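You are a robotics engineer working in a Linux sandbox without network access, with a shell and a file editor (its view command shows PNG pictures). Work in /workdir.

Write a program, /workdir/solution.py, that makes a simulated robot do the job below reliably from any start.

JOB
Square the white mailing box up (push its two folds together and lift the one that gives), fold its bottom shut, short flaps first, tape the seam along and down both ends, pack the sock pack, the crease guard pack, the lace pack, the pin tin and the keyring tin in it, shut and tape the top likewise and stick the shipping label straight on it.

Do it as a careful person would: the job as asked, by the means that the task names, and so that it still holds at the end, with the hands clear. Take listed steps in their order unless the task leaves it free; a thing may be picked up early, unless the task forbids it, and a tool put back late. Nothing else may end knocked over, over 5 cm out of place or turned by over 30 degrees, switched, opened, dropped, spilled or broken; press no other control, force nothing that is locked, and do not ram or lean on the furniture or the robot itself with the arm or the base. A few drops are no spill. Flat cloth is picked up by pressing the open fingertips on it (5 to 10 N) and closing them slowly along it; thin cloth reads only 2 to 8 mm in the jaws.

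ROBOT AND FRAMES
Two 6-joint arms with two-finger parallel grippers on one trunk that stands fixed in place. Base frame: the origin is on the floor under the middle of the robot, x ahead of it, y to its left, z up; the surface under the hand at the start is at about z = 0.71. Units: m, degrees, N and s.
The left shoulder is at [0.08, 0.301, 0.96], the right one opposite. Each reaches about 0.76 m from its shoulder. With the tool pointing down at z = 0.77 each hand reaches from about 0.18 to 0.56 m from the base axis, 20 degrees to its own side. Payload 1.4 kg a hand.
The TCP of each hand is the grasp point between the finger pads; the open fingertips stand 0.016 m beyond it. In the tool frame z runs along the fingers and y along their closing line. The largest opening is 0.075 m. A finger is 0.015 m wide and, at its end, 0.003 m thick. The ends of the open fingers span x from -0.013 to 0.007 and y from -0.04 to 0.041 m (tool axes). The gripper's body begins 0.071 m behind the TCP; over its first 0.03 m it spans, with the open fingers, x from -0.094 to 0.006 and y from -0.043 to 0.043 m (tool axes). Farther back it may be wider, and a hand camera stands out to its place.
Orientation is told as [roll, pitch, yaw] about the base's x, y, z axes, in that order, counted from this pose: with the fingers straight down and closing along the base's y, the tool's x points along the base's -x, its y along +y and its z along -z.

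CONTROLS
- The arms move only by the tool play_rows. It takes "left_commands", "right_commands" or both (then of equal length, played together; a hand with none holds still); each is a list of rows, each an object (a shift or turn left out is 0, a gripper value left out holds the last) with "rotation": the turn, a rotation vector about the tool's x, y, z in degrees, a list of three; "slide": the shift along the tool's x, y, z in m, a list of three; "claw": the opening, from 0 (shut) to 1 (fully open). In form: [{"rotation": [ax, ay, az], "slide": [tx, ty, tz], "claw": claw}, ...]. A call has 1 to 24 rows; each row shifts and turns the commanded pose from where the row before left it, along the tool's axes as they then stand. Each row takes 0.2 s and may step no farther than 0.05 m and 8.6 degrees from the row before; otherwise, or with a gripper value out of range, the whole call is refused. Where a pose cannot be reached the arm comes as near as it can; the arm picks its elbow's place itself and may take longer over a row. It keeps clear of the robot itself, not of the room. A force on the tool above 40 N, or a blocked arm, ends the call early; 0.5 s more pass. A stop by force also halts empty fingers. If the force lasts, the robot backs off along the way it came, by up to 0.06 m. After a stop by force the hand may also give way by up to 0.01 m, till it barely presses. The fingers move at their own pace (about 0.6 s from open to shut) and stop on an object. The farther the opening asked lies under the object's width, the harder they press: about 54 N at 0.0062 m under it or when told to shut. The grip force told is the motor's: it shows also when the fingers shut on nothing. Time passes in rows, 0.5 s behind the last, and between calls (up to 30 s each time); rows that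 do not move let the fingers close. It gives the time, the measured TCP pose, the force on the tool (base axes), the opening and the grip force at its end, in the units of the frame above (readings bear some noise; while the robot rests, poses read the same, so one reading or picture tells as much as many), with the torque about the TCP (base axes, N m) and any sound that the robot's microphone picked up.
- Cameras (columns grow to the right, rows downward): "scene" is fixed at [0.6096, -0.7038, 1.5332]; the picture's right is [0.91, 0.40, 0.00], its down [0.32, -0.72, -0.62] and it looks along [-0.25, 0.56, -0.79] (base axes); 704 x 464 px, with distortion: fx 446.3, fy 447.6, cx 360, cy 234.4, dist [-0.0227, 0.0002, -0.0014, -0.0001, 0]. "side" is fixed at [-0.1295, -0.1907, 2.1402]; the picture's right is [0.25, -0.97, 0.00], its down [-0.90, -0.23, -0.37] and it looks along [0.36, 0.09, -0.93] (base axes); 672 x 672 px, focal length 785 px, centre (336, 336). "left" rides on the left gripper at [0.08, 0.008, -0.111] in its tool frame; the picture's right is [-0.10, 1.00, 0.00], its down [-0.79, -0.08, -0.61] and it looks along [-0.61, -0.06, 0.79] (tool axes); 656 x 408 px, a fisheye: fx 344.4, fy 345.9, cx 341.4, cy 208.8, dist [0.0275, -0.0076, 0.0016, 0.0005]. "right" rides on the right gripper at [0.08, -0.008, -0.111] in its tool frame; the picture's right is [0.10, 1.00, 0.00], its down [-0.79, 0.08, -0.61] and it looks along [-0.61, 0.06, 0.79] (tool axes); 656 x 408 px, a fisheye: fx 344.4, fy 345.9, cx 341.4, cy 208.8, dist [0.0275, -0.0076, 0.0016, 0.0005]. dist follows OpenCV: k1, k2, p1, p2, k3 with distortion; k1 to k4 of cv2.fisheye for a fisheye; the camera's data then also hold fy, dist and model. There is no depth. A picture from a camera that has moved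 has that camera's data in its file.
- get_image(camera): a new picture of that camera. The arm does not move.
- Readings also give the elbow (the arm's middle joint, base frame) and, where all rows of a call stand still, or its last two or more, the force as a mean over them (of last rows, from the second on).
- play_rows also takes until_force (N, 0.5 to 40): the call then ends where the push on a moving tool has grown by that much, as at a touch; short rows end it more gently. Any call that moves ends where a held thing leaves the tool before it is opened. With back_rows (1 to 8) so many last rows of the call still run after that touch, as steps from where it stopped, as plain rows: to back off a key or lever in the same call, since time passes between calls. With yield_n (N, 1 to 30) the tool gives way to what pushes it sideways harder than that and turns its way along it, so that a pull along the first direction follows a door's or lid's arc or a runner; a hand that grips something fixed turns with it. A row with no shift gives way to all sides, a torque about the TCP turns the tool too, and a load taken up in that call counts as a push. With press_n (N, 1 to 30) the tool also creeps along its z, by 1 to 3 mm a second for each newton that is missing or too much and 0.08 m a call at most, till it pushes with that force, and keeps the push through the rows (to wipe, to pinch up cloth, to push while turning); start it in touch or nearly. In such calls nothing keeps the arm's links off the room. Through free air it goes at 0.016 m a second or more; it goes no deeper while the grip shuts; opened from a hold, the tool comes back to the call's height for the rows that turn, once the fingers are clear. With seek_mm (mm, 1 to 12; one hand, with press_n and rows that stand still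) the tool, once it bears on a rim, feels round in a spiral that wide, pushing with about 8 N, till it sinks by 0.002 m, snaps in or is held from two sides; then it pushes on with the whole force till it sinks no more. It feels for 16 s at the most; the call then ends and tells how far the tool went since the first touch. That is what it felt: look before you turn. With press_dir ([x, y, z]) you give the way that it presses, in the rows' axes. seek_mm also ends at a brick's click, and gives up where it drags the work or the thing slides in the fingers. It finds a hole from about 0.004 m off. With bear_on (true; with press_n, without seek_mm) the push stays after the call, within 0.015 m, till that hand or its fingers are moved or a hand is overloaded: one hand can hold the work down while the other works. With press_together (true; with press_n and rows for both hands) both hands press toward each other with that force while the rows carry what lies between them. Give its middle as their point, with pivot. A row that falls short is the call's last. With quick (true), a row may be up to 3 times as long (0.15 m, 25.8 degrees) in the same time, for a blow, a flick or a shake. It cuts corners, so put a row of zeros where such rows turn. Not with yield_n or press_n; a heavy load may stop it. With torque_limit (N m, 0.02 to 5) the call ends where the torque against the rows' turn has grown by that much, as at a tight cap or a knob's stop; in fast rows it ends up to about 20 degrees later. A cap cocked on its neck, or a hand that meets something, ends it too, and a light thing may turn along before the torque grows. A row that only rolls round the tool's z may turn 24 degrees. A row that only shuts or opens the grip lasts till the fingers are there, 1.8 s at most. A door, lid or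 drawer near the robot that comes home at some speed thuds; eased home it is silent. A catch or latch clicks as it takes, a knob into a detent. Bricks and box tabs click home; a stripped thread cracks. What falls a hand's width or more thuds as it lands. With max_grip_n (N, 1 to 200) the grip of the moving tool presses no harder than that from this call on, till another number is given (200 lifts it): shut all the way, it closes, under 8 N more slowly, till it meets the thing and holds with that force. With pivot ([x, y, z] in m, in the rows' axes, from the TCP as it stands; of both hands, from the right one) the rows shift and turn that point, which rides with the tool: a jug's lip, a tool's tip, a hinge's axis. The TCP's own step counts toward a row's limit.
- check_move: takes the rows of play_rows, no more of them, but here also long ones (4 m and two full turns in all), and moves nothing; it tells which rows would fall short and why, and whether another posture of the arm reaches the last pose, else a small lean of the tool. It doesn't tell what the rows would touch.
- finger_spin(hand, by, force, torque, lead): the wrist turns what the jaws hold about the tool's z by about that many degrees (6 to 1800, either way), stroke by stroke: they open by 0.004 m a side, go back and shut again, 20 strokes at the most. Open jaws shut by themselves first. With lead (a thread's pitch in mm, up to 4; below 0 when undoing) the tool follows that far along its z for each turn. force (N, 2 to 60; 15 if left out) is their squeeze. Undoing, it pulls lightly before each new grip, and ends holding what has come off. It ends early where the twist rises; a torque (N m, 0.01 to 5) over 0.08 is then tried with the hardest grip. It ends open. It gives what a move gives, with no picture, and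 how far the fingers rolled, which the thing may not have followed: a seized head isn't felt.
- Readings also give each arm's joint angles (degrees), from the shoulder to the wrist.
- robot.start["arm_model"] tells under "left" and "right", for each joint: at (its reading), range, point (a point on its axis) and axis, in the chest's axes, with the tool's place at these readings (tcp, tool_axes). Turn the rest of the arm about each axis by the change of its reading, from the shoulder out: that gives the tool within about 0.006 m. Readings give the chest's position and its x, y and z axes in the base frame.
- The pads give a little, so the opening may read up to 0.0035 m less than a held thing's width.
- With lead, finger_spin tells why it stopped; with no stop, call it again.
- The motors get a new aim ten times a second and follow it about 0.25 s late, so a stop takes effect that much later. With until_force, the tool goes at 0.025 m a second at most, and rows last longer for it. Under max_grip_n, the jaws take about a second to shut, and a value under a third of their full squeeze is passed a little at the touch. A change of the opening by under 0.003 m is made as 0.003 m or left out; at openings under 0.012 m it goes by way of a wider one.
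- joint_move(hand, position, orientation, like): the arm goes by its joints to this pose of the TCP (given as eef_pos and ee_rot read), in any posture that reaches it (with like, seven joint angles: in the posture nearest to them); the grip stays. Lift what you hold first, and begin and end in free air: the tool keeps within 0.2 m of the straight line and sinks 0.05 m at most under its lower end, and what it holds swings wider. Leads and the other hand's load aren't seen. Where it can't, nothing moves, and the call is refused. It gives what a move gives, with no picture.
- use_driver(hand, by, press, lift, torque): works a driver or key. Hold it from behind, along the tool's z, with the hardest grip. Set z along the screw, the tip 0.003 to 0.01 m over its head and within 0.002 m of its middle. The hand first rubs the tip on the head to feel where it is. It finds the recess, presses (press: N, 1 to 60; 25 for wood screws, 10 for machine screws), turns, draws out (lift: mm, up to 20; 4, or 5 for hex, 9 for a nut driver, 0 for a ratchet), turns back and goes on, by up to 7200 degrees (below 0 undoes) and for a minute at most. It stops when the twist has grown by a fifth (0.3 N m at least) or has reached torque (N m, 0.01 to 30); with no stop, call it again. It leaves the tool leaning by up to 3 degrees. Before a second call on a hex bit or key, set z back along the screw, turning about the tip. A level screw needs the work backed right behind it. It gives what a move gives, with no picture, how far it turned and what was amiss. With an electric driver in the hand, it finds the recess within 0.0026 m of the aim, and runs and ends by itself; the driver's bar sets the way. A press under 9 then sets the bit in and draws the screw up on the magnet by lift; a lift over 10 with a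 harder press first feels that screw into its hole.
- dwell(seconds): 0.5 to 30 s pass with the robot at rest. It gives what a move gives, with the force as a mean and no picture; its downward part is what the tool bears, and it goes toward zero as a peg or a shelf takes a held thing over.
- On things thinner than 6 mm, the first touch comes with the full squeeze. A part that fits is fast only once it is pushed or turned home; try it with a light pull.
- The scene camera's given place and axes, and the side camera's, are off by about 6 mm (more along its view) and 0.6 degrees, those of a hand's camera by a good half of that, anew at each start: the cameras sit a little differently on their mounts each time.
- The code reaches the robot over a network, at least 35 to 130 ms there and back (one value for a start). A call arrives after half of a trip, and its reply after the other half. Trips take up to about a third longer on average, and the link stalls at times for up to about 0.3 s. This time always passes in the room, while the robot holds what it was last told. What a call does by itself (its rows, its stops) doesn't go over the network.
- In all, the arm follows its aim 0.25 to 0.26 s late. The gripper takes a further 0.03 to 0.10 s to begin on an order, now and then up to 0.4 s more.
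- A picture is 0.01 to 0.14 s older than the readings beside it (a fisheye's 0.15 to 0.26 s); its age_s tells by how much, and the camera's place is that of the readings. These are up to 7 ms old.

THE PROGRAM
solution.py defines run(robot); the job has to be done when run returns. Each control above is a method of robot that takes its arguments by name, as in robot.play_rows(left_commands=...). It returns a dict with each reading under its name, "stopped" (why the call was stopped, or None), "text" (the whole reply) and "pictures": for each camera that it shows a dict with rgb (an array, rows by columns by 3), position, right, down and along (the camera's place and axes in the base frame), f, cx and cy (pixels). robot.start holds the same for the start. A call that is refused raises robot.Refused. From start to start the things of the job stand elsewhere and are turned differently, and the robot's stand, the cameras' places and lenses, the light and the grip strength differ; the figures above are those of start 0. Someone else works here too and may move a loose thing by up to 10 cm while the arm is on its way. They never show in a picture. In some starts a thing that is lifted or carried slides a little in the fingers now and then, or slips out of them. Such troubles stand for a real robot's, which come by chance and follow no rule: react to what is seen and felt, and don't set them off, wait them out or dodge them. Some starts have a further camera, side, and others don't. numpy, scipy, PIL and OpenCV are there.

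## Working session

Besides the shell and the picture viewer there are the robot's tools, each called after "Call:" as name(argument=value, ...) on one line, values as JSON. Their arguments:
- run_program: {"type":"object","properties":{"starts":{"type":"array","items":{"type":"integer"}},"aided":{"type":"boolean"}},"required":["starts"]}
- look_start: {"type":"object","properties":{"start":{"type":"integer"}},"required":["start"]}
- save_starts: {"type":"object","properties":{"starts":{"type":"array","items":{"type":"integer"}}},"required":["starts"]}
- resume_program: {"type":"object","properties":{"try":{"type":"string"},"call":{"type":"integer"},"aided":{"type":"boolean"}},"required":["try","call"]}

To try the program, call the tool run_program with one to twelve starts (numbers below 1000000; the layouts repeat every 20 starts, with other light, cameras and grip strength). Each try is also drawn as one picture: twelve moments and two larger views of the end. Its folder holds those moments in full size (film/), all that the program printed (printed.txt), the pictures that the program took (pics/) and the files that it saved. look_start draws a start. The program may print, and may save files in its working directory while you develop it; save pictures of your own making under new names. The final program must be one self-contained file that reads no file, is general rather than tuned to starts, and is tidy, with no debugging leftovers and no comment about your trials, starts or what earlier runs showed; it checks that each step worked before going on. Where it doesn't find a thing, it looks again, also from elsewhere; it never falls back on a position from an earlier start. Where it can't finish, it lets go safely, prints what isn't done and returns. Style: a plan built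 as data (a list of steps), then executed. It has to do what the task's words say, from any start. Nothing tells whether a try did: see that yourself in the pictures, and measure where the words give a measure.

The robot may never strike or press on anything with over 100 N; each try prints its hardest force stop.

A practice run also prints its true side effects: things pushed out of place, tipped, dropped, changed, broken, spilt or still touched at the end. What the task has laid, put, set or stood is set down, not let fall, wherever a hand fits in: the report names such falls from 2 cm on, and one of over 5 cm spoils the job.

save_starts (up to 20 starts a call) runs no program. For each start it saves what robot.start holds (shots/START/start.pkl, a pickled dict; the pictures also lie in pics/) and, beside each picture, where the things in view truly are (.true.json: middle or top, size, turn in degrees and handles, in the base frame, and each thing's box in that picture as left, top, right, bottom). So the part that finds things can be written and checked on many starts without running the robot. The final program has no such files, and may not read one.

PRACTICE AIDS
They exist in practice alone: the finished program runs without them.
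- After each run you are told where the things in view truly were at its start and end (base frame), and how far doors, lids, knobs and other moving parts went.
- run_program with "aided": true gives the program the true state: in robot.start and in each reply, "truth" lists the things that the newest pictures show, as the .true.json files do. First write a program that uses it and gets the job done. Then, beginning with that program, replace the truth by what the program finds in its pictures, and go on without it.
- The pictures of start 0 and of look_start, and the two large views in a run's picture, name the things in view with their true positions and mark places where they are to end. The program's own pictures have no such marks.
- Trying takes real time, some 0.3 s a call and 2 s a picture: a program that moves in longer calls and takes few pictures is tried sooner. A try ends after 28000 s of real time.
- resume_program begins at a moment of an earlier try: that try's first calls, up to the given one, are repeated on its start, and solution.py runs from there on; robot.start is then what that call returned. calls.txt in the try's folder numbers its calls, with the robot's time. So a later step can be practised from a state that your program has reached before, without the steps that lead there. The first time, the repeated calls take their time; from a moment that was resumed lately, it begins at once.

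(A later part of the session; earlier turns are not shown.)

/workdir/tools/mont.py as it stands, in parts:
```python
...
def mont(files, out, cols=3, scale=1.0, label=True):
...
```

Call:
run_program(starts=[1000,1001,1002,1003,1004,1005,1006,1007,1008,1009], aided=false)

```text
start 1000: the program ran to its end; ended at 1976 s after 1040 calls; force stops 0; side effects: none; picture: runs/099_start1000/film.png
truly, at the start (base frame, m): white mailing box middle [0.335, 0.035, 0.712], turned -90.0 degrees; sock pack middle [0.445, 0.37, 0.735], turned -90.0 degrees; white mailing box inside top [0.29, 0.035, 0.798], turned -90.0 degrees; crease guard pack middle [0.35, 0.375, 0.733], turned -90.0 degrees; lace pack middle [0.26, 0.38, 0.729], turned -90.0 degrees; pin tin middle [0.405, 0.25, 0.729], turned -90.0 degrees; keyring tin middle [0.29, 0.255, 0.727], turned -90.0 degrees; shipping label middle [0.37, -0.512, 0.791], turned -90.0 degrees; white mailing box left bottom flap middle [0.245, 0.07, 0.719], turned to 0.0 degrees (shut 90.0, open 0.0); white mailing box front bottom flap middle [0.241, 0.035, 0.712], turned to 0.0 degrees (shut 90.0, open 0.0); white mailing box left wall middle [0.335, 0.07, 0.719], turned to 2.0 degrees (shut 90.0, open 0.0); white mailing box back bottom flap middle [0.241, -0.135, 0.722], turned to 0.0 degrees (shut 90.0, open 0.0); white mailing box back wall middle [0.335, -0.135, 0.722], turned to 178.0 degrees (shut 90.0, open 0.0); white mailing box left top flap middle [0.425, 0.07, 0.719], turned to 0.0 degrees (shut 90.0, open 0.0); white mailing box front top flap middle [0.429, 0.035, 0.712], turned to 0.0 degrees (shut 90.0, open 0.0); white mailing box right bottom flap middle [0.245, -0.17, 0.715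], turned to -0.0 degrees (shut 90.0, open 0.0)
truly, at the end (base frame, m): white mailing box middle [0.453, 0.021, 0.762], turned -87.0 degrees; white mailing box inside top [0.366, 0.017, 0.718], turned -87.0 degrees; crease guard pack middle [0.334, -0.007, 0.733], turned 95.0 degrees; pin tin middle [0.329, 0.026, 0.761], turned -176.0 degrees; keyring tin middle [0.319, -0.027, 0.762], turned -82.0 degrees; shipping label middle [0.413, 0.019, 0.815], turned 2.0 degrees; label feeder middle [0.397, -0.512, 0.753], turned -90.0 degrees; red tape gun middle [0.372, -0.367, 0.745], turned -1.0 degrees; tan work board middle [0.366, -0.44, 0.713], turned -90.0 degrees; prize board middle [0.35, 0.325, 0.713], turned -90.0 degrees; red t-shirt middle [0.473, 0.629, 0.75], its own corners (two of the hem, then the upper outer ends) [[0.555, 0.584, 0.716], [0.387, 0.56, 0.726], [0.41, 0.616, 0.715], [0.51, 0.629, 0.715]], the middle of its top edge [0.387, 0.689, 0.72], 19% lying open; white mailing box left wall middle [0.36, 0.136, 0.762], turned to 87.7 degrees (shut 90.0, open 0.0); white mailing box left top flap middle [0.364, 0.093, 0.809], turned to 89.9 degrees (shut 90.0, open 0.0); white mailing box right wall middle [0.372, -0.108, 0.762], turned to 87.7 degrees (shut 90.0, open 0.0); white mailing box right top flap middle [0.368, -0.065, 0.809], turned to 89.9 degrees (shut 90.0, open 0.0)
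truly, parts that move: white mailing box left bottom flap turns from 90 (shut) to 0 (open) degrees: 0 at the start, 0 to 149.2 on the way, 89.7 at the end; white mailing box front bottom flap turns from 90 (shut) to 0 (open) degrees: 0 at the start, -1.5 to 90.3 on the way, 90 at the end; white mailing box left wall turns from 90 (shut) to 0 (open) degrees: 2 at the start, 2 to 135 on the way, 87.7 at the end; white mailing box back bottom flap turns from 90 (shut) to 0 (open) degrees: 0 at the start, -1.4 to 90.3 on the way, 90 at the end; white mailing box back wall turns from 90 (shut) to 0 (open) degrees: 178 at the start, 45 to 178 on the way, 92.3 at the end; white mailing box left top flap turns from 90 (shut) to 0 (open) degrees: 0 at the start, 0 to 153.2 on the way, 89.9 at the end; white mailing box front top flap turns from 90 (shut) to 0 (open) degrees: 0 at the start, -0.8 to 90.3 on the way, 90.2 at the end; white mailing box right bottom flap turns from 90 (shut) to 0 (open) degrees: -0 at the start, -0 to 148.5 on the way, 89.7 at the end
fold the short top flaps: a flap is jammed

start 1001: the program ran to its end; ended at 2226 s after 1148 calls; force stops 1, the hardest at 67 N; side effects: none; picture: runs/099_start1001/film.png
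truly, at the start (base frame, m): white mailing box middle [0.339, -0.001, 0.712], turned -105.0 degrees; sock pack middle [0.431, 0.329, 0.735], turned -93.0 degrees; white mailing box inside top [0.296, 0.011, 0.798], turned -105.0 degrees; crease guard pack middle [0.336, 0.339, 0.733], turned -93.0 degrees; lace pack middle [0.247, 0.348, 0.729], turned -93.0 degrees; pin tin middle [0.385, 0.211, 0.729], turned -93.0 degrees; keyring tin middle [0.271, 0.221, 0.727], turned -93.0 degrees; shipping label middle [0.363, -0.593, 0.791], turned -88.0 degrees; red tape gun middle [0.353, -0.446, 0.745], turned 2.0 degrees; label feeder middle [0.389, -0.593, 0.753], turned -88.0 degrees; tan work board middle [0.356, -0.522, 0.713], turned -88.0 degrees; prize board middle [0.334, 0.289, 0.713], turned -93.0 degrees; white mailing box left bottom flap middle [0.261, 0.056, 0.719], turned to 0.0 degrees (shut 90.0, open 0.0); white mailing box right top flap middle [0.374, -0.222, 0.715], turned to -0.0 degrees (shut 90.0, open 0.0); white mailing box left wall middle [0.348, 0.033, 0.719], turned to 2.0 degrees (shut 90.0, open 0.0); white mailing box back top flap middle [0.387, -0.189, 0.722], turned to 0.0 degrees (shut 90.0, open 0.0)
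truly, at the end (base frame, m): white mailing box middle [0.441, 0.022, 0.762], turned -89.0 degrees; sock pack middle [0.394, 0.008, 0.736], turned -86.0 degrees; white mailing box inside top [0.354, 0.021, 0.718], turned -89.0 degrees; crease guard pack middle [0.332, -0.003, 0.733], turned -87.0 degrees; lace pack middle [0.38, 0.004, 0.768], turned 93.0 degrees; pin tin middle [0.407, 0.12, 0.742], turned 2.0 degrees; keyring tin middle [0.313, -0.015, 0.762], turned -107.0 degrees; shipping label middle [0.402, 0.022, 0.815], turned 1.0 degrees; red tape gun middle [0.361, -0.448, 0.745], turned 2.0 degrees; tan work board middle [0.356, -0.522, 0.713], turned -88.0 degrees; label feeder middle [0.39, -0.593, 0.753], turned -88.0 degrees; prize board middle [0.334, 0.289, 0.713], turned -93.0 degrees; red t-shirt middle [0.474, 0.579, 0.75], its own corners (two of the hem, then the upper outer ends) [[0.555, 0.534, 0.716], [0.387, 0.509, 0.726], [0.41, 0.566, 0.715], [0.51, 0.579, 0.715]], the middle of its top edge [0.387, 0.639, 0.72], 19% lying open; white mailing box left wall middle [0.352, 0.141, 0.762], turned to 88.5 degrees (shut 90.0, open 0.0); white mailing box left top flap middle [0.354, 0.098, 0.809], turned to 90.0 degrees (shut 90.0, open 0.0); white mailing box right wall middle [0.356, -0.103, 0.762], turned to 88.5 degrees (shut 90.0, open 0.0)
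truly, parts that move: white mailing box left bottom flap turns from 90 (shut) to 0 (open) degrees: 0 at the start, 0 to 149.9 on the way, 89.7 at the end; white mailing box right top flap turns from 90 (shut) to 0 (open) degrees: -0 at the start, -5 to 108 on the way, 90 at the end; white mailing box left wall turns from 90 (shut) to 0 (open) degrees: 2 at the start, 2 to 135 on the way, 88.5 at the end; white mailing box back top flap turns from 90 (shut) to 0 (open) degrees: 0 at the start, -0.3 to 90.3 on the way, 90.2 at the end; white mailing box right wall turns from 90 (shut) to 0 (open) degrees: 2 at the start, 2 to 135 on the way, 88.5 at the end; white mailing box front bottom flap turns from 90 (shut) to 0 (open) degrees: 0 at the start, -1.6 to 90.3 on the way, 90 at the end; white mailing box left top flap turns from 90 (shut) to 0 (open) degrees: 0 at the start, -2 to 144.4 on the way, 90 at the end; white mailing box front top flap turns from 90 (shut) to 0 (open) degrees: 0 at the start, -1.6 to 90.3 on the way, 90.2 at the end
tape the right half of the bottom seam: the tape has not taken all the way
pack the crease guard pack: the crease guard pack has been moved
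pack the crease guard pack: a move was cut short (stopped in row 5 (left hand): the held thing left the tool; the commanded pose is now the measured one)
pack the pin tin: the left hand cannot reach where it has to go
fold the short top flaps: the box has been moved

start 1002: the program ran to its end; ended at 1984 s after 992 calls; force stops 0; side effects: none; picture: runs/099_start1002/film.png
truly, at the start (base frame, m): white mailing box middle [0.308, 0.094, 0.712], turned -96.0 degrees; sock pack middle [0.445, 0.42, 0.735], turned -90.0 degrees; white mailing box inside top [0.264, 0.099, 0.798], turned -96.0 degrees; crease guard pack middle [0.35, 0.425, 0.733], turned -90.0 degrees; lace pack middle [0.26, 0.43, 0.729], turned -90.0 degrees; pin tin middle [0.405, 0.3, 0.729], turned -90.0 degrees; keyring tin middle [0.29, 0.305, 0.727], turned -90.0 degrees; shipping label middle [0.37, -0.462, 0.791], turned -90.0 degrees; white mailing box back wall middle [0.291, -0.075, 0.722], turned to 178.0 degrees (shut 90.0, open 0.0); white mailing box back bottom flap middle [0.198, -0.065, 0.722], turned to 0.0 degrees (shut 90.0, open 0.0); white mailing box front bottom flap middle [0.215, 0.104, 0.712], turned to 0.0 degrees (shut 90.0, open 0.0); white mailing box left wall middle [0.312, 0.129, 0.719], turned to 2.0 degrees (shut 90.0, open 0.0); white mailing box left bottom flap middle [0.222, 0.138, 0.719], turned to 0.0 degrees (shut 90.0, open 0.0); white mailing box back top flap middle [0.385, -0.084, 0.722], turned to 0.0 degrees (shut 90.0, open 0.0); white mailing box front top flap middle [0.402, 0.085, 0.712], turned to 0.0 degrees (shut 90.0, open 0.0); white mailing box left top flap middle [0.401, 0.12, 0.719], turned to 0.0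 degrees (shut 90.0, open 0.0)
truly, at the end (base frame, m): white mailing box middle [0.446, 0.009, 0.762], turned -87.0 degrees; sock pack middle [0.402, -0.004, 0.736], turned 98.0 degrees; white mailing box inside top [0.36, 0.005, 0.718], turned -87.0 degrees; crease guard pack middle [0.321, -0.013, 0.733], turned 100.0 degrees; lace pack middle [0.389, -0.002, 0.768], turned 94.0 degrees; pin tin middle [0.317, 0.014, 0.762], turned -148.0 degrees; keyring tin middle [0.315, -0.041, 0.762], turned 137.0 degrees; shipping label middle [0.406, 0.006, 0.815], turned 4.0 degrees; label feeder middle [0.397, -0.462, 0.753], turned -90.0 degrees; prize board middle [0.35, 0.375, 0.713], turned -90.0 degrees; tan work board middle [0.366, -0.39, 0.713], turned -90.0 degrees; red tape gun middle [0.37, -0.314, 0.745], turned 0.0 degrees; red t-shirt middle [0.474, 0.679, 0.75], its own corners (two of the hem, then the upper outer ends) [[0.555, 0.634, 0.716], [0.387, 0.609, 0.726], [0.41, 0.666, 0.715], [0.51, 0.679, 0.715]], the middle of its top edge [0.387, 0.739, 0.72], 19% lying open; white mailing box left wall middle [0.354, 0.127, 0.762], turned to 89.8 degrees (shut 90.0, open 0.0); white mailing box right wall middle [0.365, -0.117, 0.762], turned to 89.8 degrees (shut 90.0, open 0.0); white mailing box left top flap middle [0.356, 0.084, 0.809], turned to 90.3 degrees (shut 90.0, open 0.0)
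truly, parts that move: white mailing box back wall turns from 90 (shut) to 0 (open) degrees: 178 at the start, 45 to 178 on the way, 90.2 at the end; white mailing box back bottom flap turns from 90 (shut) to 0 (open) degrees: 0 at the start, 0 to 90.3 on the way, 90 at the end; white mailing box front bottom flap turns from 90 (shut) to 0 (open) degrees: 0 at the start, 0 to 90.3 on the way, 90 at the end; white mailing box left wall turns from 90 (shut) to 0 (open) degrees: 2 at the start, 2 to 135 on the way, 89.8 at the end; white mailing box left bottom flap turns from 90 (shut) to 0 (open) degrees: 0 at the start, 0 to 150.1 on the way, 89.7 at the end; white mailing box back top flap turns from 90 (shut) to 0 (open) degrees: 0 at the start, 0 to 90.3 on the way, 90.2 at the end; white mailing box front top flap turns from 90 (shut) to 0 (open) degrees: 0 at the start, -0.1 to 90.3 on the way, 90.1 at the end; white mailing box left top flap turns from 90 (shut) to 0 (open) degrees: 0 at the start, -0.7 to 149.6 on the way, 90.3 at the end
take the tape gun in the right hand: a move was cut short (right hand out of reach, approached as far as the arm can: row 12 (row 12: the arm can't take that pose from this posture; short by 0.008 m and 2.0 degrees))

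start 1003: the program ran to its end; ended at 2020 s after 1038 calls; force stops 0; side effects: none; picture: runs/099_start1003/film.png
truly, at the start (base frame, m): white mailing box middle [0.485, -0.015, 0.712], turned -90.0 degrees; sock pack middle [0.385, 0.258, 0.735], turned 95.0 degrees; white mailing box inside top [0.44, -0.015, 0.798], turned -90.0 degrees; crease guard pack middle [0.48, 0.262, 0.733], turned 95.0 degrees; lace pack middle [0.57, 0.265, 0.729], turned 95.0 degrees; pin tin middle [0.413, 0.382, 0.729], turned 95.0 degrees; keyring tin middle [0.528, 0.387, 0.727], turned 95.0 degrees; shipping label middle [0.52, -0.562, 0.791], turned -90.0 degrees; white mailing box back bottom flap middle [0.391, -0.185, 0.722], turned to 0.0 degrees (shut 90.0, open 0.0); white mailing box front bottom flap middle [0.391, -0.015, 0.712], turned to 0.0 degrees (shut 90.0, open 0.0); white mailing box left bottom flap middle [0.395, 0.02, 0.719], turned to 0.0 degrees (shut 90.0, open 0.0); white mailing box right bottom flap middle [0.395, -0.22, 0.715], turned to -0.0 degrees (shut 90.0, open 0.0); white mailing box back wall middle [0.485, -0.185, 0.722], turned to 178.0 degrees (shut 90.0, open 0.0); white mailing box left wall middle [0.485, 0.02, 0.719], turned to 2.0 degrees (shut 90.0, open 0.0); white mailing box right wall middle [0.485, -0.22, 0.715], turned to 2.0 degrees (shut 90.0, open 0.0); white mailing box back top flap middle [0.579, -0.185, 0.722], turned to 0.0 degrees (shut 90.0, open 0.0)
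truly, at the end (base frame, m): white mailing box middle [0.488, 0.0, 0.762], turned -92.0 degrees; sock pack middle [0.447, -0.009, 0.736], turned -91.0 degrees; white mailing box inside top [0.401, 0.003, 0.718], turned -92.0 degrees; crease guard pack middle [0.37, -0.011, 0.733], turned -91.0 degrees; lace pack middle [0.436, -0.014, 0.768], turned 91.0 degrees; pin tin middle [0.367, 0.013, 0.762], turned 100.0 degrees; keyring tin middle [0.366, -0.041, 0.762], turned -54.0 degrees; shipping label middle [0.449, 0.003, 0.815], turned -2.0 degrees; red tape gun middle [0.515, -0.42, 0.745], turned -1.0 degrees; tan work board middle [0.516, -0.49, 0.713], turned -90.0 degrees; prize board middle [0.475, 0.312, 0.713], turned 95.0 degrees; label feeder middle [0.547, -0.562, 0.753], turned -90.0 degrees; white mailing box left wall middle [0.404, 0.124, 0.762], turned to 89.3 degrees (shut 90.0, open 0.0); white mailing box right wall middle [0.397, -0.12, 0.762], turned to 89.3 degrees (shut 90.0, open 0.0); white mailing box left top flap middle [0.403, 0.081, 0.809], turned to 90.3 degrees (shut 90.0, open 0.0); white mailing box right top flap middle [0.398, -0.077, 0.809], turned to 89.9 degrees (shut 90.0, open 0.0)
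truly, parts that move: white mailing box back bottom flap turns from 90 (shut) to 0 (open) degrees: 0 at the start, 0 to 90.3 on the way, 90 at the end; white mailing box front bottom flap turns from 90 (shut) to 0 (open) degrees: 0 at the start, -0.1 to 90.3 on the way, 90 at the end; white mailing box left bottom flap turns from 90 (shut) to 0 (open) degrees: 0 at the start, -0.6 to 149.2 on the way, 89.7 at the end; white mailing box right bottom flap turns from 90 (shut) to 0 (open) degrees: -0 at the start, -1 to 149 on the way, 89.7 at the end; white mailing box back wall turns from 90 (shut) to 0 (open) degrees: 178 at the start, 45 to 178 on the way, 90.7 at the end; white mailing box left wall turns from 90 (shut) to 0 (open) degrees: 2 at the start, 2 to 135 on the way, 89.3 at the end; white mailing box right wall turns from 90 (shut) to 0 (open) degrees: 2 at the start, 2 to 135 on the way, 89.3 at the end; white mailing box back top flap turns from 90 (shut) to 0 (open) degrees: 0 at the start, 0 to 90.3 on the way, 90.2 at the end
square the box up: the fingertips slipped off the folds

start 1004: the program ran to its end; ended at 1970 s after 988 calls; force stops 0; side effects: none; picture: runs/099_start1004/film.png
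truly, at the start (base frame, m): white mailing box middle [0.319, 0.042, 0.712], turned -88.0 degrees; sock pack middle [0.445, 0.42, 0.735], turned -90.0 degrees; white mailing box inside top [0.274, 0.041, 0.798], turned -88.0 degrees; crease guard pack middle [0.35, 0.425, 0.733], turned -90.0 degrees; lace pack middle [0.26, 0.43, 0.729], turned -90.0 degrees; pin tin middle [0.405, 0.3, 0.729], turned -90.0 degrees; keyring tin middle [0.29, 0.305, 0.727], turned -90.0 degrees; shipping label middle [0.382, -0.465, 0.791], turned -88.0 degrees; label feeder middle [0.408, -0.464, 0.753], turned -88.0 degrees; red tape gun middle [0.37, -0.318, 0.745], turned 2.0 degrees; tan work board middle [0.375, -0.393, 0.713], turned -88.0 degrees; prize board middle [0.35, 0.375, 0.713], turned -90.0 degrees; white mailing box right top flap middle [0.415, -0.16, 0.715], turned to -0.0 degrees (shut 90.0, open 0.0); white mailing box right wall middle [0.326, -0.163, 0.715], turned to 2.0 degrees (shut 90.0, open 0.0); white mailing box back top flap middle [0.418, -0.124, 0.722], turned to 0.0 degrees (shut 90.0, open 0.0); white mailing box back wall middle [0.324, -0.127, 0.722], turned to 178.0 degrees (shut 90.0, open 0.0)
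truly, at the end (base frame, m): white mailing box middle [0.451, 0.009, 0.762], turned -90.0 degrees; sock pack middle [0.402, -0.001, 0.736], turned -87.0 degrees; white mailing box inside top [0.364, 0.009, 0.718], turned -90.0 degrees; crease guard pack middle [0.327, -0.005, 0.733], turned 90.0 degrees; lace pack middle [0.392, -0.006, 0.768], turned 93.0 degrees; pin tin middle [0.321, 0.02, 0.762], turned 150.0 degrees; keyring tin middle [0.316, -0.033, 0.762], turned 124.0 degrees; shipping label middle [0.408, 0.008, 0.815], turned -1.0 degrees; label feeder middle [0.409, -0.464, 0.753], turned -88.0 degrees; prize board middle [0.35, 0.375, 0.713], turned -90.0 degrees; tan work board middle [0.375, -0.393, 0.713], turned -88.0 degrees; red tape gun middle [0.378, -0.318, 0.745], turned 2.0 degrees; red t-shirt middle [0.474, 0.679, 0.75], its own corners (two of the hem, then the upper outer ends) [[0.555, 0.634, 0.716], [0.387, 0.609, 0.726], [0.41, 0.666, 0.715], [0.51, 0.679, 0.715]], the middle of its top edge [0.387, 0.739, 0.72], 19% lying open; white mailing box left wall middle [0.364, 0.131, 0.762], turned to 89.5 degrees (shut 90.0, open 0.0); white mailing box right wall middle [0.363, -0.113, 0.762], turned to 89.5 degrees (shut 90.0, open 0.0); white mailing box left top flap middle [0.364, 0.088, 0.809], turned to 90.5 degrees (shut 90.0, open 0.0)
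truly, parts that move: white mailing box right top flap turns from 90 (shut) to 0 (open) degrees: -0 at the start, -4 to 107.8 on the way, 90 at the end; white mailing box right wall turns from 90 (shut) to 0 (open) degrees: 2 at the start, 2 to 135 on the way, 89.5 at the end; white mailing box back top flap turns from 90 (shut) to 0 (open) degrees: 0 at the start, 0 to 90.3 on the way, 90.2 at the end; white mailing box back wall turns from 90 (shut) to 0 (open) degrees: 178 at the start, 45 to 178 on the way, 90.5 at the end; white mailing box right bottom flap turns from 90 (shut) to 0 (open) degrees: -0 at the start, -0 to 149.1 on the way, 89.7 at the end; white mailing box back bottom flap turns from 90 (shut) to 0 (open) degrees: 0 at the start, 0 to 90.3 on the way, 90 at the end; white mailing box left wall turns from 90 (shut) to 0 (open) degrees: 2 at the start, 2 to 135 on the way, 89.5 at the end; white mailing box left bottom flap turns from 90 (shut) to 0 (open) degrees: 0 at the start, 0 to 149.6 on the way, 89.7 at the end

start 1005: the program ran to its end; ended at 2039 s after 1052 calls; force stops 0; side effects: none; picture: runs/099_start1005/film.png
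truly, at the start (base frame, m): white mailing box middle [0.338, -0.109, 0.712], turned -89.0 degrees; sock pack middle [0.445, 0.27, 0.735], turned -90.0 degrees; white mailing box inside top [0.294, -0.111, 0.798], turned -89.0 degrees; crease guard pack middle [0.35, 0.275, 0.733], turned -90.0 degrees; lace pack middle [0.26, 0.28, 0.729], turned -90.0 degrees; pin tin middle [0.405, 0.15, 0.729], turned -90.0 degrees; keyring tin middle [0.29, 0.155, 0.727], turned -90.0 degrees; shipping label middle [0.377, -0.627, 0.791], turned -92.0 degrees; white mailing box left wall middle [0.337, -0.074, 0.719], turned to 2.0 degrees (shut 90.0, open 0.0); white mailing box left bottom flap middle [0.247, -0.077, 0.719], turned to 0.0 degrees (shut 90.0, open 0.0); white mailing box front bottom flap middle [0.244, -0.112, 0.712], turned to 0.0 degrees (shut 90.0, open 0.0); white mailing box left top flap middle [0.427, -0.072, 0.719], turned to 0.0 degrees (shut 90.0, open 0.0); white mailing box front top flap middle [0.432, -0.107, 0.712], turned to 0.0 degrees (shut 90.0, open 0.0); white mailing box back wall middle [0.343, -0.279, 0.722], turned to 178.0 degrees (shut 90.0, open 0.0); white mailing box back bottom flap middle [0.249, -0.282, 0.722], turned to 0.0 degrees (shut 90.0, open 0.0); white mailing box back top flap middle [0.436, -0.277, 0.722], turned to 0.0 degrees (shut 90.0, open 0.0)
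truly, at the end (base frame, m): white mailing box middle [0.445, -0.034, 0.762], turned -93.0 degrees; sock pack middle [0.397, -0.045, 0.736], turned 87.0 degrees; white mailing box inside top [0.358, -0.03, 0.718], turned -93.0 degrees; crease guard pack middle [0.319, -0.047, 0.733], turned -91.0 degrees; lace pack middle [0.383, -0.042, 0.768], turned -90.0 degrees; pin tin middle [0.31, -0.015, 0.761], turned 156.0 degrees; keyring tin middle [0.307, -0.074, 0.762], turned -98.0 degrees; shipping label middle [0.403, -0.034, 0.815], turned -2.0 degrees; red tape gun middle [0.378, -0.485, 0.745], turned -2.0 degrees; tan work board middle [0.376, -0.555, 0.713], turned -92.0 degrees; red t-shirt middle [0.474, 0.529, 0.75], its own corners (two of the hem, then the upper outer ends) [[0.555, 0.484, 0.716], [0.387, 0.459, 0.726], [0.41, 0.516, 0.715], [0.51, 0.529, 0.715]], the middle of its top edge [0.387, 0.589, 0.72], 19% lying open; label feeder middle [0.404, -0.629, 0.753], turned -92.0 degrees; prize board middle [0.35, 0.225, 0.713], turned -90.0 degrees; white mailing box right wall middle [0.352, -0.155, 0.762], turned to 87.7 degrees (shut 90.0, open 0.0); white mailing box right top flap middle [0.353, -0.112, 0.809], turned to 90.0 degrees (shut 90.0, open 0.0); white mailing box left wall middle [0.363, 0.088, 0.762], turned to 87.7 degrees (shut 90.0, open 0.0)
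truly, parts that move: white mailing box left wall turns from 90 (shut) to 0 (open) degrees: 2 at the start, 2 to 135 on the way, 87.7 at the end; white mailing box left bottom flap turns from 90 (shut) to 0 (open) degrees: 0 at the start, 0 to 149.3 on the way, 89.7 at the end; white mailing box front bottom flap turns from 90 (shut) to 0 (open) degrees: 0 at the start, -3.5 to 90.3 on the way, 90 at the end; white mailing box left top flap turns from 90 (shut) to 0 (open) degrees: 0 at the start, -1 to 149.5 on the way, 91.1 at the end; white mailing box front top flap turns from 90 (shut) to 0 (open) degrees: 0 at the start, -1.3 to 90.3 on the way, 90.2 at the end; white mailing box back wall turns from 90 (shut) to 0 (open) degrees: 178 at the start, 45 to 178 on the way, 92.3 at the end; white mailing box back bottom flap turns from 90 (shut) to 0 (open) degrees: 0 at the start, -3.6 to 90.3 on the way, 90 at the end; white mailing box back top flap turns from 90 (shut) to 0 (open) degrees: 0 at the start, 0 to 90.3 on the way, 90.2 at the end
pack the lace pack: the lace pack is not in the left hand

start 1006: the program ran to its end; ended at 1988 s after 991 calls; force stops 0; side effects: none; picture: runs/099_start1006/film.png
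truly, at the start (base frame, m): white mailing box middle [0.389, 0.144, 0.712], turned -84.0 degrees; sock pack middle [0.517, 0.465, 0.735], turned -94.0 degrees; white mailing box inside top [0.345, 0.139, 0.798], turned -84.0 degrees; crease guard pack middle [0.422, 0.477, 0.733], turned -94.0 degrees; lace pack middle [0.333, 0.488, 0.729], turned -94.0 degrees; pin tin middle [0.469, 0.348, 0.729], turned -94.0 degrees; keyring tin middle [0.355, 0.361, 0.727], turned -94.0 degrees; shipping label middle [0.483, -0.506, 0.791], turned -90.0 degrees; white mailing box back bottom flap middle [0.315, -0.035, 0.722], turned to 0.0 degrees (shut 90.0, open 0.0); white mailing box front bottom flap middle [0.296, 0.134, 0.712], turned to 0.0 degrees (shut 90.0, open 0.0); white mailing box left bottom flap middle [0.296, 0.169, 0.719], turned to 0.0 degrees (shut 90.0, open 0.0); white mailing box back wall middle [0.408, -0.025, 0.722], turned to 178.0 degrees (shut 90.0, open 0.0); white mailing box left wall middle [0.385, 0.179, 0.719], turned to 2.0 degrees (shut 90.0, open 0.0); white mailing box back top flap middle [0.501, -0.015, 0.722], turned to 0.0 degrees (shut 90.0, open 0.0); white mailing box front top flap middle [0.482, 0.154, 0.712], turned to 0.0 degrees (shut 90.0, open 0.0); white mailing box left top flap middle [0.475, 0.189, 0.719], turned to 0.0 degrees (shut 90.0, open 0.0)
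truly, at the end (base frame, m): white mailing box middle [0.436, 0.0, 0.762], turned -93.0 degrees; sock pack middle [0.39, -0.011, 0.736], turned 88.0 degrees; white mailing box inside top [0.349, 0.005, 0.718], turned -93.0 degrees; crease guard pack middle [0.316, -0.013, 0.733], turned -90.0 degrees; pin tin middle [0.312, 0.013, 0.762], turned 133.0 degrees; keyring tin middle [0.31, -0.041, 0.762], turned 100.0 degrees; shipping label middle [0.397, 0.004, 0.815], turned -4.0 degrees; prize board middle [0.419, 0.427, 0.713], turned -94.0 degrees; label feeder middle [0.509, -0.506, 0.753], turned -90.0 degrees; tan work board middle [0.479, -0.434, 0.713], turned -90.0 degrees; red tape gun middle [0.488, -0.363, 0.745], turned -2.0 degrees; white mailing box right wall middle [0.343, -0.12, 0.762], turned to 88.0 degrees (shut 90.0, open 0.0); white mailing box left wall middle [0.355, 0.123, 0.762], turned to 88.0 degrees (shut 90.0, open 0.0); white mailing box right top flap middle [0.344, -0.077, 0.809], turned to 89.9 degrees (shut 90.0, open 0.0); white mailing box left top flap middle [0.354, 0.08, 0.809], turned to 90.1 degrees (shut 90.0, open 0.0)
truly, parts that move: white mailing box back bottom flap turns from 90 (shut) to 0 (open) degrees: 0 at the start, -3.4 to 90.3 on the way, 90 at the end; white mailing box front bottom flap turns from 90 (shut) to 0 (open) degrees: 0 at the start, -3.2 to 90.3 on the way, 90 at the end; white mailing box left bottom flap turns from 90 (shut) to 0 (open) degrees: 0 at the start, 0 to 149.6 on the way, 89.7 at the end; white mailing box back wall turns from 90 (shut) to 0 (open) degrees: 178 at the start, 45 to 178 on the way, 92 at the end; white mailing box left wall turns from 90 (shut) to 0 (open) degrees: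 2 at the start, 2 to 135 on the way, 88 at the end; white mailing box back top flap turns from 90 (shut) to 0 (open) degrees: 0 at the start, 0 to 90.3 on the way, 90.2 at the end; white mailing box front top flap turns from 90 (shut) to 0 (open) degrees: 0 at the start, -0.2 to 90.3 on the way, 90.2 at the end; white mailing box left top flap turns from 90 (shut) to 0 (open) degrees: 0 at the start, 0 to 148.5 on the way, 90.1 at the end
pack the crease guard pack: the crease guard pack has been moved

start 1007: the program ran to its end; ended at 2064 s after 1059 calls; force stops 0; side effects: none; picture: runs/099_start1007/film.png
truly, at the start (base frame, m): white mailing box middle [0.465, -0.11, 0.712], turned -87.0 degrees; sock pack middle [0.507, 0.147, 0.735], turned 179.0 degrees; white mailing box inside top [0.42, -0.113, 0.798], turned -87.0 degrees; crease guard pack middle [0.513, 0.242, 0.733], turned 179.0 degrees; lace pack middle [0.519, 0.332, 0.729], turned 179.0 degrees; pin tin middle [0.387, 0.189, 0.729], turned 179.0 degrees; keyring tin middle [0.394, 0.304, 0.727], turned 179.0 degrees; shipping label middle [0.51, -0.62, 0.791], turned -90.0 degrees; prize board middle [0.463, 0.243, 0.713], turned 179.0 degrees; white mailing box front bottom flap middle [0.371, -0.116, 0.712], turned to 0.0 degrees (shut 90.0, open 0.0); white mailing box left bottom flap middle [0.373, -0.081, 0.719], turned to 0.0 degrees (shut 90.0, open 0.0); white mailing box back bottom flap middle [0.381, -0.285, 0.722], turned to 0.0 degrees (shut 90.0, open 0.0); white mailing box left wall middle [0.463, -0.075, 0.719], turned to 2.0 degrees (shut 90.0, open 0.0); white mailing box right bottom flap middle [0.387, -0.32, 0.715], turned to -0.0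 degrees (shut 90.0, open 0.0); white mailing box back wall middle [0.475, -0.28, 0.722], turned to 178.0 degrees (shut 90.0, open 0.0); white mailing box right wall middle [0.477, -0.315, 0.715], turned to 2.0 degrees (shut 90.0, open 0.0)
truly, at the end (base frame, m): white mailing box middle [0.472, -0.039, 0.762], turned -89.0 degrees; sock pack middle [0.422, -0.049, 0.736], turned 94.0 degrees; white mailing box inside top [0.385, -0.04, 0.718], turned -89.0 degrees; lace pack middle [0.411, -0.048, 0.768], turned 96.0 degrees; keyring tin middle [0.341, -0.09, 0.763], turned 155.0 degrees; shipping label middle [0.43, -0.038, 0.815], turned 0.0 degrees; red tape gun middle [0.506, -0.473, 0.745], turned 0.0 degrees; tan work board middle [0.505, -0.548, 0.713], turned -89.0 degrees; white mailing box right wall middle [0.386, -0.162, 0.762], turned to 90.1 degrees (shut 90.0, open 0.0); prize board middle [0.463, 0.243, 0.713], turned 179.0 degrees; white mailing box right top flap middle [0.386, -0.118, 0.809], turned to 89.9 degrees (shut 90.0, open 0.0); label feeder middle [0.537, -0.62, 0.753], turned -89.0 degrees; red t-shirt middle [0.624, 0.529, 0.75], its own corners (two of the hem, then the upper outer ends) [[0.705, 0.484, 0.716], [0.537, 0.459, 0.726], [0.56, 0.516, 0.715], [0.66, 0.529, 0.715]], the middle of its top edge [0.537, 0.589, 0.72], 19% lying open; white mailing box left wall middle [0.384, 0.082, 0.762], turned to 90.1 degrees (shut 90.0, open 0.0); white mailing box right bottom flap middle [0.386, -0.118, 0.715], turned to 89.7 degrees (shut 90.0, open 0.0)
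truly, parts that move: white mailing box front bottom flap turns from 90 (shut) to 0 (open) degrees: 0 at the start, 0 to 90.3 on the way, 90 at the end; white mailing box left bottom flap turns from 90 (shut) to 0 (open) degrees: 0 at the start, -1.5 to 149.2 on the way, 89.7 at the end; white mailing box back bottom flap turns from 90 (shut) to 0 (open) degrees: 0 at the start, 0 to 90.3 on the way, 90 at the end; white mailing box left wall turns from 90 (shut) to 0 (open) degrees: 2 at the start, 2 to 135 on the way, 90.1 at the end; white mailing box right bottom flap turns from 90 (shut) to 0 (open) degrees: -0 at the start, -0.6 to 149 on the way, 89.7 at the end; white mailing box back wall turns from 90 (shut) to 0 (open) degrees: 178 at the start, 45 to 178 on the way, 89.9 at the end; white mailing box right wall turns from 90 (shut) to 0 (open) degrees: 2 at the start, 2 to 135 on the way, 90.1 at the end; white mailing box right top flap turns from 90 (shut) to 0 (open) degrees: -0 at the start, -0 to 105.4 on the way, 89.9 at the end
tape the right half of the bottom seam: a move was cut short (stopped in row 18 (right hand): the arm was blocked; the commanded pose is now the measured one)
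tape the right half of the bottom seam: the tape has not taken all the way

start 1008: the program did not end by itself; ended at 1776 s after 934 calls; force stops 0; side effects: tape gun is still touched; picture: runs/099_start1008/film.png
truly, at the start (base frame, m): white mailing box middle [0.338, 0.072, 0.712], turned -81.0 degrees; sock pack middle [0.425, 0.424, 0.735], turned -89.0 degrees; white mailing box inside top [0.294, 0.066, 0.798], turned -81.0 degrees; crease guard pack middle [0.329, 0.428, 0.733], turned -89.0 degrees; lace pack middle [0.239, 0.432, 0.729], turned -89.0 degrees; pin tin middle [0.386, 0.304, 0.729], turned -89.0 degrees; keyring tin middle [0.271, 0.307, 0.727], turned -89.0 degrees; shipping label middle [0.369, -0.508, 0.791], turned -86.0 degrees; white mailing box left bottom flap middle [0.244, 0.094, 0.719], turned to 0.0 degrees (shut 90.0, open 0.0); white mailing box front bottom flap middle [0.245, 0.058, 0.712], turned to 0.0 degrees (shut 90.0, open 0.0); white mailing box left wall middle [0.333, 0.107, 0.719], turned to 2.0 degrees (shut 90.0, open 0.0); white mailing box back bottom flap middle [0.27, -0.11, 0.722], turned to 0.0 degrees (shut 90.0, open 0.0); prize board middle [0.33, 0.378, 0.713], turned -89.0 degrees; white mailing box back wall middle [0.363, -0.096, 0.722], turned to 178.0 degrees (shut 90.0, open 0.0); white mailing box left top flap middle [0.422, 0.12, 0.719], turned to 0.0 degrees (shut 90.0, open 0.0); white mailing box front top flap middle [0.431, 0.086, 0.712], turned to 0.0 degrees (shut 90.0, open 0.0)
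truly, at the end (base frame, m): white mailing box middle [0.45, -0.001, 0.762], turned -89.0 degrees; sock pack middle [0.403, -0.006, 0.736], turned -86.0 degrees; crease guard pack middle [0.326, -0.013, 0.733], turned 89.0 degrees; lace pack middle [0.4, -0.012, 0.768], turned 92.0 degrees; pin tin middle [0.328, 0.003, 0.762], turned -179.0 degrees; keyring tin middle [0.322, -0.051, 0.763], turned 100.0 degrees; shipping label middle [0.369, -0.508, 0.791], turned -86.0 degrees; red tape gun middle [0.341, 0.024, 1.011], turned 84.0 degrees; white mailing box left top flap middle [0.36, 0.079, 0.809], turned to 90.5 degrees (shut 90.0, open 0.0); white mailing box back top flap middle [0.319, 0.002, 0.813], turned to 90.3 degrees (shut 90.0, open 0.0); white mailing box front top flap middle [0.406, -0.001, 0.813], turned to 90.2 degrees (shut 90.0, open 0.0); white mailing box left wall middle [0.361, 0.122, 0.762], turned to 91.3 degrees (shut 90.0, open 0.0); white mailing box right top flap middle [0.365, -0.079, 0.809], turned to 90.0 degrees (shut 90.0, open 0.0); white mailing box back wall middle [0.276, 0.001, 0.762], turned to 88.7 degrees (shut 90.0, open 0.0); white mailing box left bottom flap middle [0.36, 0.079, 0.715], turned to 89.7 degrees (shut 90.0, open 0.0); white mailing box back bottom flap middle [0.319, 0.002, 0.712], turned to 90.0 degrees (shut 90.0, open 0.0)
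truly, parts that move: white mailing box left bottom flap turns from 90 (shut) to 0 (open) degrees: 0 at the start, 0 to 148.8 on the way, 89.7 at the end; white mailing box front bottom flap turns from 90 (shut) to 0 (open) degrees: 0 at the start, -1.7 to 90.3 on the way, 90 at the end; white mailing box left wall turns from 90 (shut) to 0 (open) degrees: 2 at the start, 2 to 135 on the way, 91.3 at the end; white mailing box back bottom flap turns from 90 (shut) to 0 (open) degrees: 0 at the start, -1.5 to 90.3 on the way, 90 at the end; white mailing box back wall turns from 90 (shut) to 0 (open) degrees: 178 at the start, 45 to 178 on the way, 88.7 at the end; white mailing box left top flap turns from 90 (shut) to 0 (open) degrees: 0 at the start, 0 to 149.8 on the way, 90.5 at the end; white mailing box front top flap turns from 90 (shut) to 0 (open) degrees: 0 at the start, -0.4 to 90.3 on the way, 90.2 at the end; white mailing box right bottom flap turns from 90 (shut) to 0 (open) degrees: -0 at the start, -0 to 149.2 on the way, 89.7 at the end

start 1009: the program ran to its end; ended at 1924 s after 982 calls; force stops 0; side effects: none; picture: runs/099_start1009/film.png
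truly, at the start (base frame, m): white mailing box middle [0.442, 0.037, 0.712], turned -102.0 degrees; sock pack middle [0.379, 0.488, 0.735], turned -3.0 degrees; white mailing box inside top [0.398, 0.046, 0.798], turned -102.0 degrees; crease guard pack middle [0.368, 0.393, 0.733], turned -3.0 degrees; lace pack middle [0.358, 0.304, 0.729], turned -3.0 degrees; pin tin middle [0.496, 0.44, 0.729], turned -3.0 degrees; keyring tin middle [0.484, 0.326, 0.727], turned -3.0 degrees; shipping label middle [0.471, -0.479, 0.791], turned -94.0 degrees; red tape gun middle [0.474, -0.332, 0.745], turned -4.0 degrees; tan work board middle [0.47, -0.407, 0.713], turned -94.0 degrees; label feeder middle [0.496, -0.481, 0.753], turned -94.0 degrees; prize board middle [0.418, 0.39, 0.713], turned -3.0 degrees; white mailing box right bottom flap middle [0.311, -0.145, 0.715], turned to -0.0 degrees (shut 90.0, open 0.0); white mailing box right wall middle [0.399, -0.164, 0.715], turned to 2.0 degrees (shut 90.0, open 0.0); white mailing box back bottom flap middle [0.314, -0.109, 0.722], turned to 0.0 degrees (shut 90.0, open 0.0); white mailing box back wall middle [0.406, -0.129, 0.722], turned to 178.0 degrees (shut 90.0, open 0.0)
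truly, at the end (base frame, m): white mailing box middle [0.451, 0.011, 0.762], turned -88.0 degrees; sock pack middle [0.404, -0.004, 0.736], turned -82.0 degrees; white mailing box inside top [0.365, 0.008, 0.718], turned -88.0 degrees; crease guard pack middle [0.33, -0.009, 0.733], turned -86.0 degrees; lace pack middle [0.394, -0.006, 0.768], turned -86.0 degrees; pin tin middle [0.323, 0.02, 0.762], turned 173.0 degrees; keyring tin middle [0.32, -0.04, 0.762], turned -87.0 degrees; shipping label middle [0.411, 0.01, 0.815], turned 2.0 degrees; prize board middle [0.418, 0.39, 0.713], turned -3.0 degrees; label feeder middle [0.5, -0.481, 0.753], turned -94.0 degrees; tan work board middle [0.474, -0.408, 0.713], turned -94.0 degrees; red tape gun middle [0.48, -0.334, 0.745], turned -5.0 degrees; white mailing box left wall middle [0.359, 0.129, 0.762], turned to 89.5 degrees (shut 90.0, open 0.0); white mailing box right wall middle [0.369, -0.115, 0.762], turned to 89.5 degrees (shut 90.0, open 0.0); white mailing box left top flap middle [0.362, 0.086, 0.809], turned to 90.3 degrees (shut 90.0, open 0.0); white mailing box right top flap middle [0.367, -0.072, 0.809], turned to 89.9 degrees (shut 90.0, open 0.0)
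truly, parts that move: white mailing box right bottom flap turns from 90 (shut) to 0 (open) degrees: -0 at the start, -0 to 149.4 on the way, 89.7 at the end; white mailing box right wall turns from 90 (shut) to 0 (open) degrees: 2 at the start, 2 to 135 on the way, 89.5 at the end; white mailing box back bottom flap turns from 90 (shut) to 0 (open) degrees: 0 at the start, 0 to 90.3 on the way, 90 at the end; white mailing box back wall turns from 90 (shut) to 0 (open) degrees: 178 at the start, 45 to 178 on the way, 90.5 at the end; white mailing box left bottom flap turns from 90 (shut) to 0 (open) degrees: 0 at the start, 0 to 149.8 on the way, 89.7 at the end; white mailing box front bottom flap turns from 90 (shut) to 0 (open) degrees: 0 at the start, 0 to 90.3 on the way, 90 at the end; white mailing box left wall turns from 90 (shut) to 0 (open) degrees: 2 at the start, 2 to 135 on the way, 89.5 at the end; white mailing box left top flap turns from 90 (shut) to 0 (open) degrees: 0 at the start, -0.2 to 149.1 on the way, 90.3 at the end
```

```bash
cd /workdir; ls -la runs/099_start1008; cat runs/099_start1008/printed.txt; tail -15 runs/099_start1008/calls.txt; ls -lt --time-style=full-iso runs/099_start1008/pics | head -5; for d in runs/099_*; do echo $d $(stat -c %y $d/calls.txt | cut -c12-19) $(ls -t $d/pics/*.png | head -1 | xargs stat -c %y | cut -c12-19) $(ls -tr $d/pics/*.png | head -1 | xargs stat -c %y | cut -c12-19); done; dmesg 2>/dev/null | tail -20; free -m
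```

```text
total 1836
drwxr-xr-x   4 agent agent    4096 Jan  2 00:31 .
drwxr-xr-x 170 agent agent    4096 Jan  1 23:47 ..
-rw-r--r--   1 agent agent   20790 Jan  1  1970 calls.txt
drwxr-xr-x   2 agent agent    4096 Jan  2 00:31 film
-rw-r--r--   1 agent agent 1694124 Jan  1  1970 film.png
drwxr-xr-x   2 agent agent   12288 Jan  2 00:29 pics
-rw-r--r--   1 agent agent       0 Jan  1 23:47 printed.txt
-rw-r--r--   1 agent agent  133781 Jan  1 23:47 solution.py
920 1747.3 s play_rows
921 1752.7 s play_rows
922 1753.9 s play_rows
923 1753.9 s get_image
924 1754.0 s get_image
925 1760.7 s play_rows
926 1761.4 s play_rows
927 1766.6 s play_rows
928 1767.5 s play_rows
929 1768.7 s play_rows
930 1769.8 s play_rows
931 1771.2 s play_rows
932 1772.9 s play_rows
933 1774.7 s play_rows
934 1776.4 s play_rows
total 59340
-rw-r--r-- 1 agent agent    274 1970-01-01 00:00:00.000000000 +0000 000_left.json
-rw-r--r-- 1 agent agent 441725 1970-01-01 00:00:00.000000000 +0000 000_left.png
-rw-r--r-- 1 agent agent    274 1970-01-01 00:00:00.000000000 +0000 000_right.json
-rw-r--r-- 1 agent agent 376711 1970-01-01 00:00:00.000000000 +0000 000_right.png
runs/099_start1000 00:00:00 00:00:00 00:00:00
runs/099_start1001 00:00:00 00:00:00 00:00:00
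runs/099_start1002 00:00:00 00:00:00 00:00:00
runs/099_start1003 00:00:00 00:00:00 00:00:00
runs/099_start1004 00:00:00 00:00:00 00:00:00
runs/099_start1005 00:00:00 00:00:00 00:00:00
runs/099_start1006 00:00:00 00:00:00 00:00:00
runs/099_start1007 00:00:00 00:00:00 00:00:00
runs/099_start1008 00:00:00 00:00:00 00:00:00
runs/099_start1009 00:00:00 00:00:00 00:00:00
               total        used        free      shared  buff/cache   available
Mem:            3984         268        3799          13          81        3716
Swap:              0           0           0
```

```bash
cd /workdir; uptime; head -30 solution.py | cut -c1-140; cat dev/env.py | head -20; sed -n 57,200p src/51_fit.py
```

```text
 01:01:44 up  8:17,  0 users,  load average: 0.06, 0.02, 0.16
"""Make up, pack, tape and label a mailing box with two arms.

The job is the list PLAN near the end of this file. Each step acts, looks, and is tried again until its aim is seen to be reached.
All places come from fitting the known shapes of the things to the pictures of the hand cameras."""
from contextlib import suppress
from copy import copy
from functools import partial
from typing import Callable, NamedTuple

import cv2
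import numpy as np
import scipy.sparse as sparse
from scipy.sparse.csgraph import connected_components
from scipy.spatial.transform import Rotation

cv2.setNumThreads(1)

# ---------------------------------------------------------------- geometry (m, degrees)

TABLE = 0.71
X, Y, Z = np.eye(3)
HANDS = ('left', 'right')
SIDE = {'left': 1.0, 'right': -1.0}
OTHER = {'left': 'right', 'right': 'left'}


class Failed(Exception):
    """A step did not reach its aim."""


import glob,os
os.environ['OPENBLAS_NUM_THREADS']='1'
for _f in sorted(glob.glob('/workdir/src/*.py'))+['/workdir/dev/hooks.py']: exec(compile(open(_f).read(),_f,'exec'))
sys.path.insert(0,'/workdir/tools')
from mont import mont
class Match:
    """What some pictures ought to show of a thing among other blocks.

    The box is shaded too unevenly for its colour to be more than a rough guide."""

    def __init__(self, sights, thing, blocks, shrink):
        self.shrink, self.parts = shrink, []
        edges, blocks = thing.edges(), blocks + thing.blocks()
        paint = [] if isinstance(thing, Box) and shrink < COARSE else thing.paint()
        for sight in sights:
            lines = edges[sight.shows(edges.mean(axis=1), blocks)]
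            step = 1 + len(lines) * shrink // 500
            self.parts.append((sight, None, lines[::step].reshape(-1, 3), step))
            self.parts += [(sight, colour, spots[sight.shows(spots, blocks)], 2 * sign) for colour, spots, sign in paint]

    def readings(self, moves):
        """For the thing moved in each of some ways: what its edges and spots meet, and their weights."""
        values, weights = [], []
        for sight, colour, points, weight in self.parts:
            local = sight.view.pose.inverse() @ moves
            pixels = sight.view.pixels((points @ np.swapaxes(local.R, -1, -2) + local.p[:, None]).astype(np.float32))
            if colour:
                values.append(sight.read(colour, self.shrink, pixels))
            else:
                way = pixels[:, 1::2] - pixels[:, ::2]
                layer = np.round(heading(way) * EDGE_BINS / 180).astype(int) % EDGE_BINS
                values.append(sight.read(None, self.shrink, pixels[:, ::2] + way / 2, layer))
                weight = weight * np.minimum(np.hypot(way[..., 0], way[..., 1]) / 8, 1)
            weights.append(weight * (values[-1] != 0))
        return np.hstack(values), np.hstack(weights)

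    def scores(self, moves):
        return dot(*self.readings(moves))

    def verdict(self):
        """The score of the thing where it is, and the weight of all that is in view of it. Without its colour it scores nothing."""
        values, weights = self.readings(Pose([0 * Z]))
        coloured = [np.sum(sight.read(colour, self.shrink, sight.view.project(spots)) > 0)
                    for sight, colour, spots, sign in self.parts if colour and sign > 0]
        return min(np.sum(values * weights), 0 if coloured and sum(coloured) < 3 else np.inf), np.sum(np.abs(weights))


def fit(sights, thing, blocks, shrink, reach, frame=None, count=150):
    """The thing where the pictures show it, within `reach`: shifts along and turns about the frame's axes, and a change of the box's corner."""
    match, frame = Match(sights, thing, blocks, shrink), frame or Pose((*thing.pose.p[:2], TABLE))
    axes, corner = thing.pose.R, getattr(thing, 'corner', 90)

    def moves(rows):
        rigid = frame @ Pose(rows[:, :3], turn(rows[:, 3:6])) @ frame.inverse()
        slant = triple(cos(corner + rows[:, 6]) - cos(corner), sin(corner + rows[:, 6]) - sin(corner), 0) / sin(corner)
        return rigid, rigid @ Pose().turned(axes @ (np.eye(3) + slant[:, :, None] * Y) @ axes.T, frame.p)

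    def score(rows):
        return np.concatenate([match.scores(moves(part)[1]) for part in np.array_split(rows, 1 + len(rows) // 200)])

    best = search(score, -reach, np.minimum(reach, (*reach[:6], FLAT + 1 - corner)), count)[0]
    rigid, whole = (move[0] for move in moves(best[None]))
    thing = thing.at(Pose(whole(thing.pose.p), rigid.R @ axes))
    return thing.sheared(corner + best[6]) if best[6] else thing
```

```bash
cd /workdir; ls runs/099_start1001/film; cat > tools/ends.py <<'E'
# last hand picture (label check) of each try of a run
import sys,glob,os,cv2
sys.path.insert(0,'/workdir/tools'); from mont import mont
ims=[]
for d in sorted(glob.glob('/workdir/runs/%s_*'%sys.argv[1])):
    fs=sorted(glob.glob(d+'/pics/*.png'),key=lambda f:int(os.path.basename(f).split('_')[0]))
    im=cv2.imread(fs[-1]); cv2.putText(im,d[-9:],(4,22),0,0.8,(0,255,255),2); ims.append(im)
mont(ims,'/tmp/m.png',4,0.55,False)
E
python3 tools/ends.py 099
```

```text
00_0s.png
01_94s.png
02_136s.png
03_234s.png
04_371s.png
05_522s.png
06_806s.png
07_1052s.png
08_1300s.png
09_1601s.png
10_1870s.png
11_2226s.png
```

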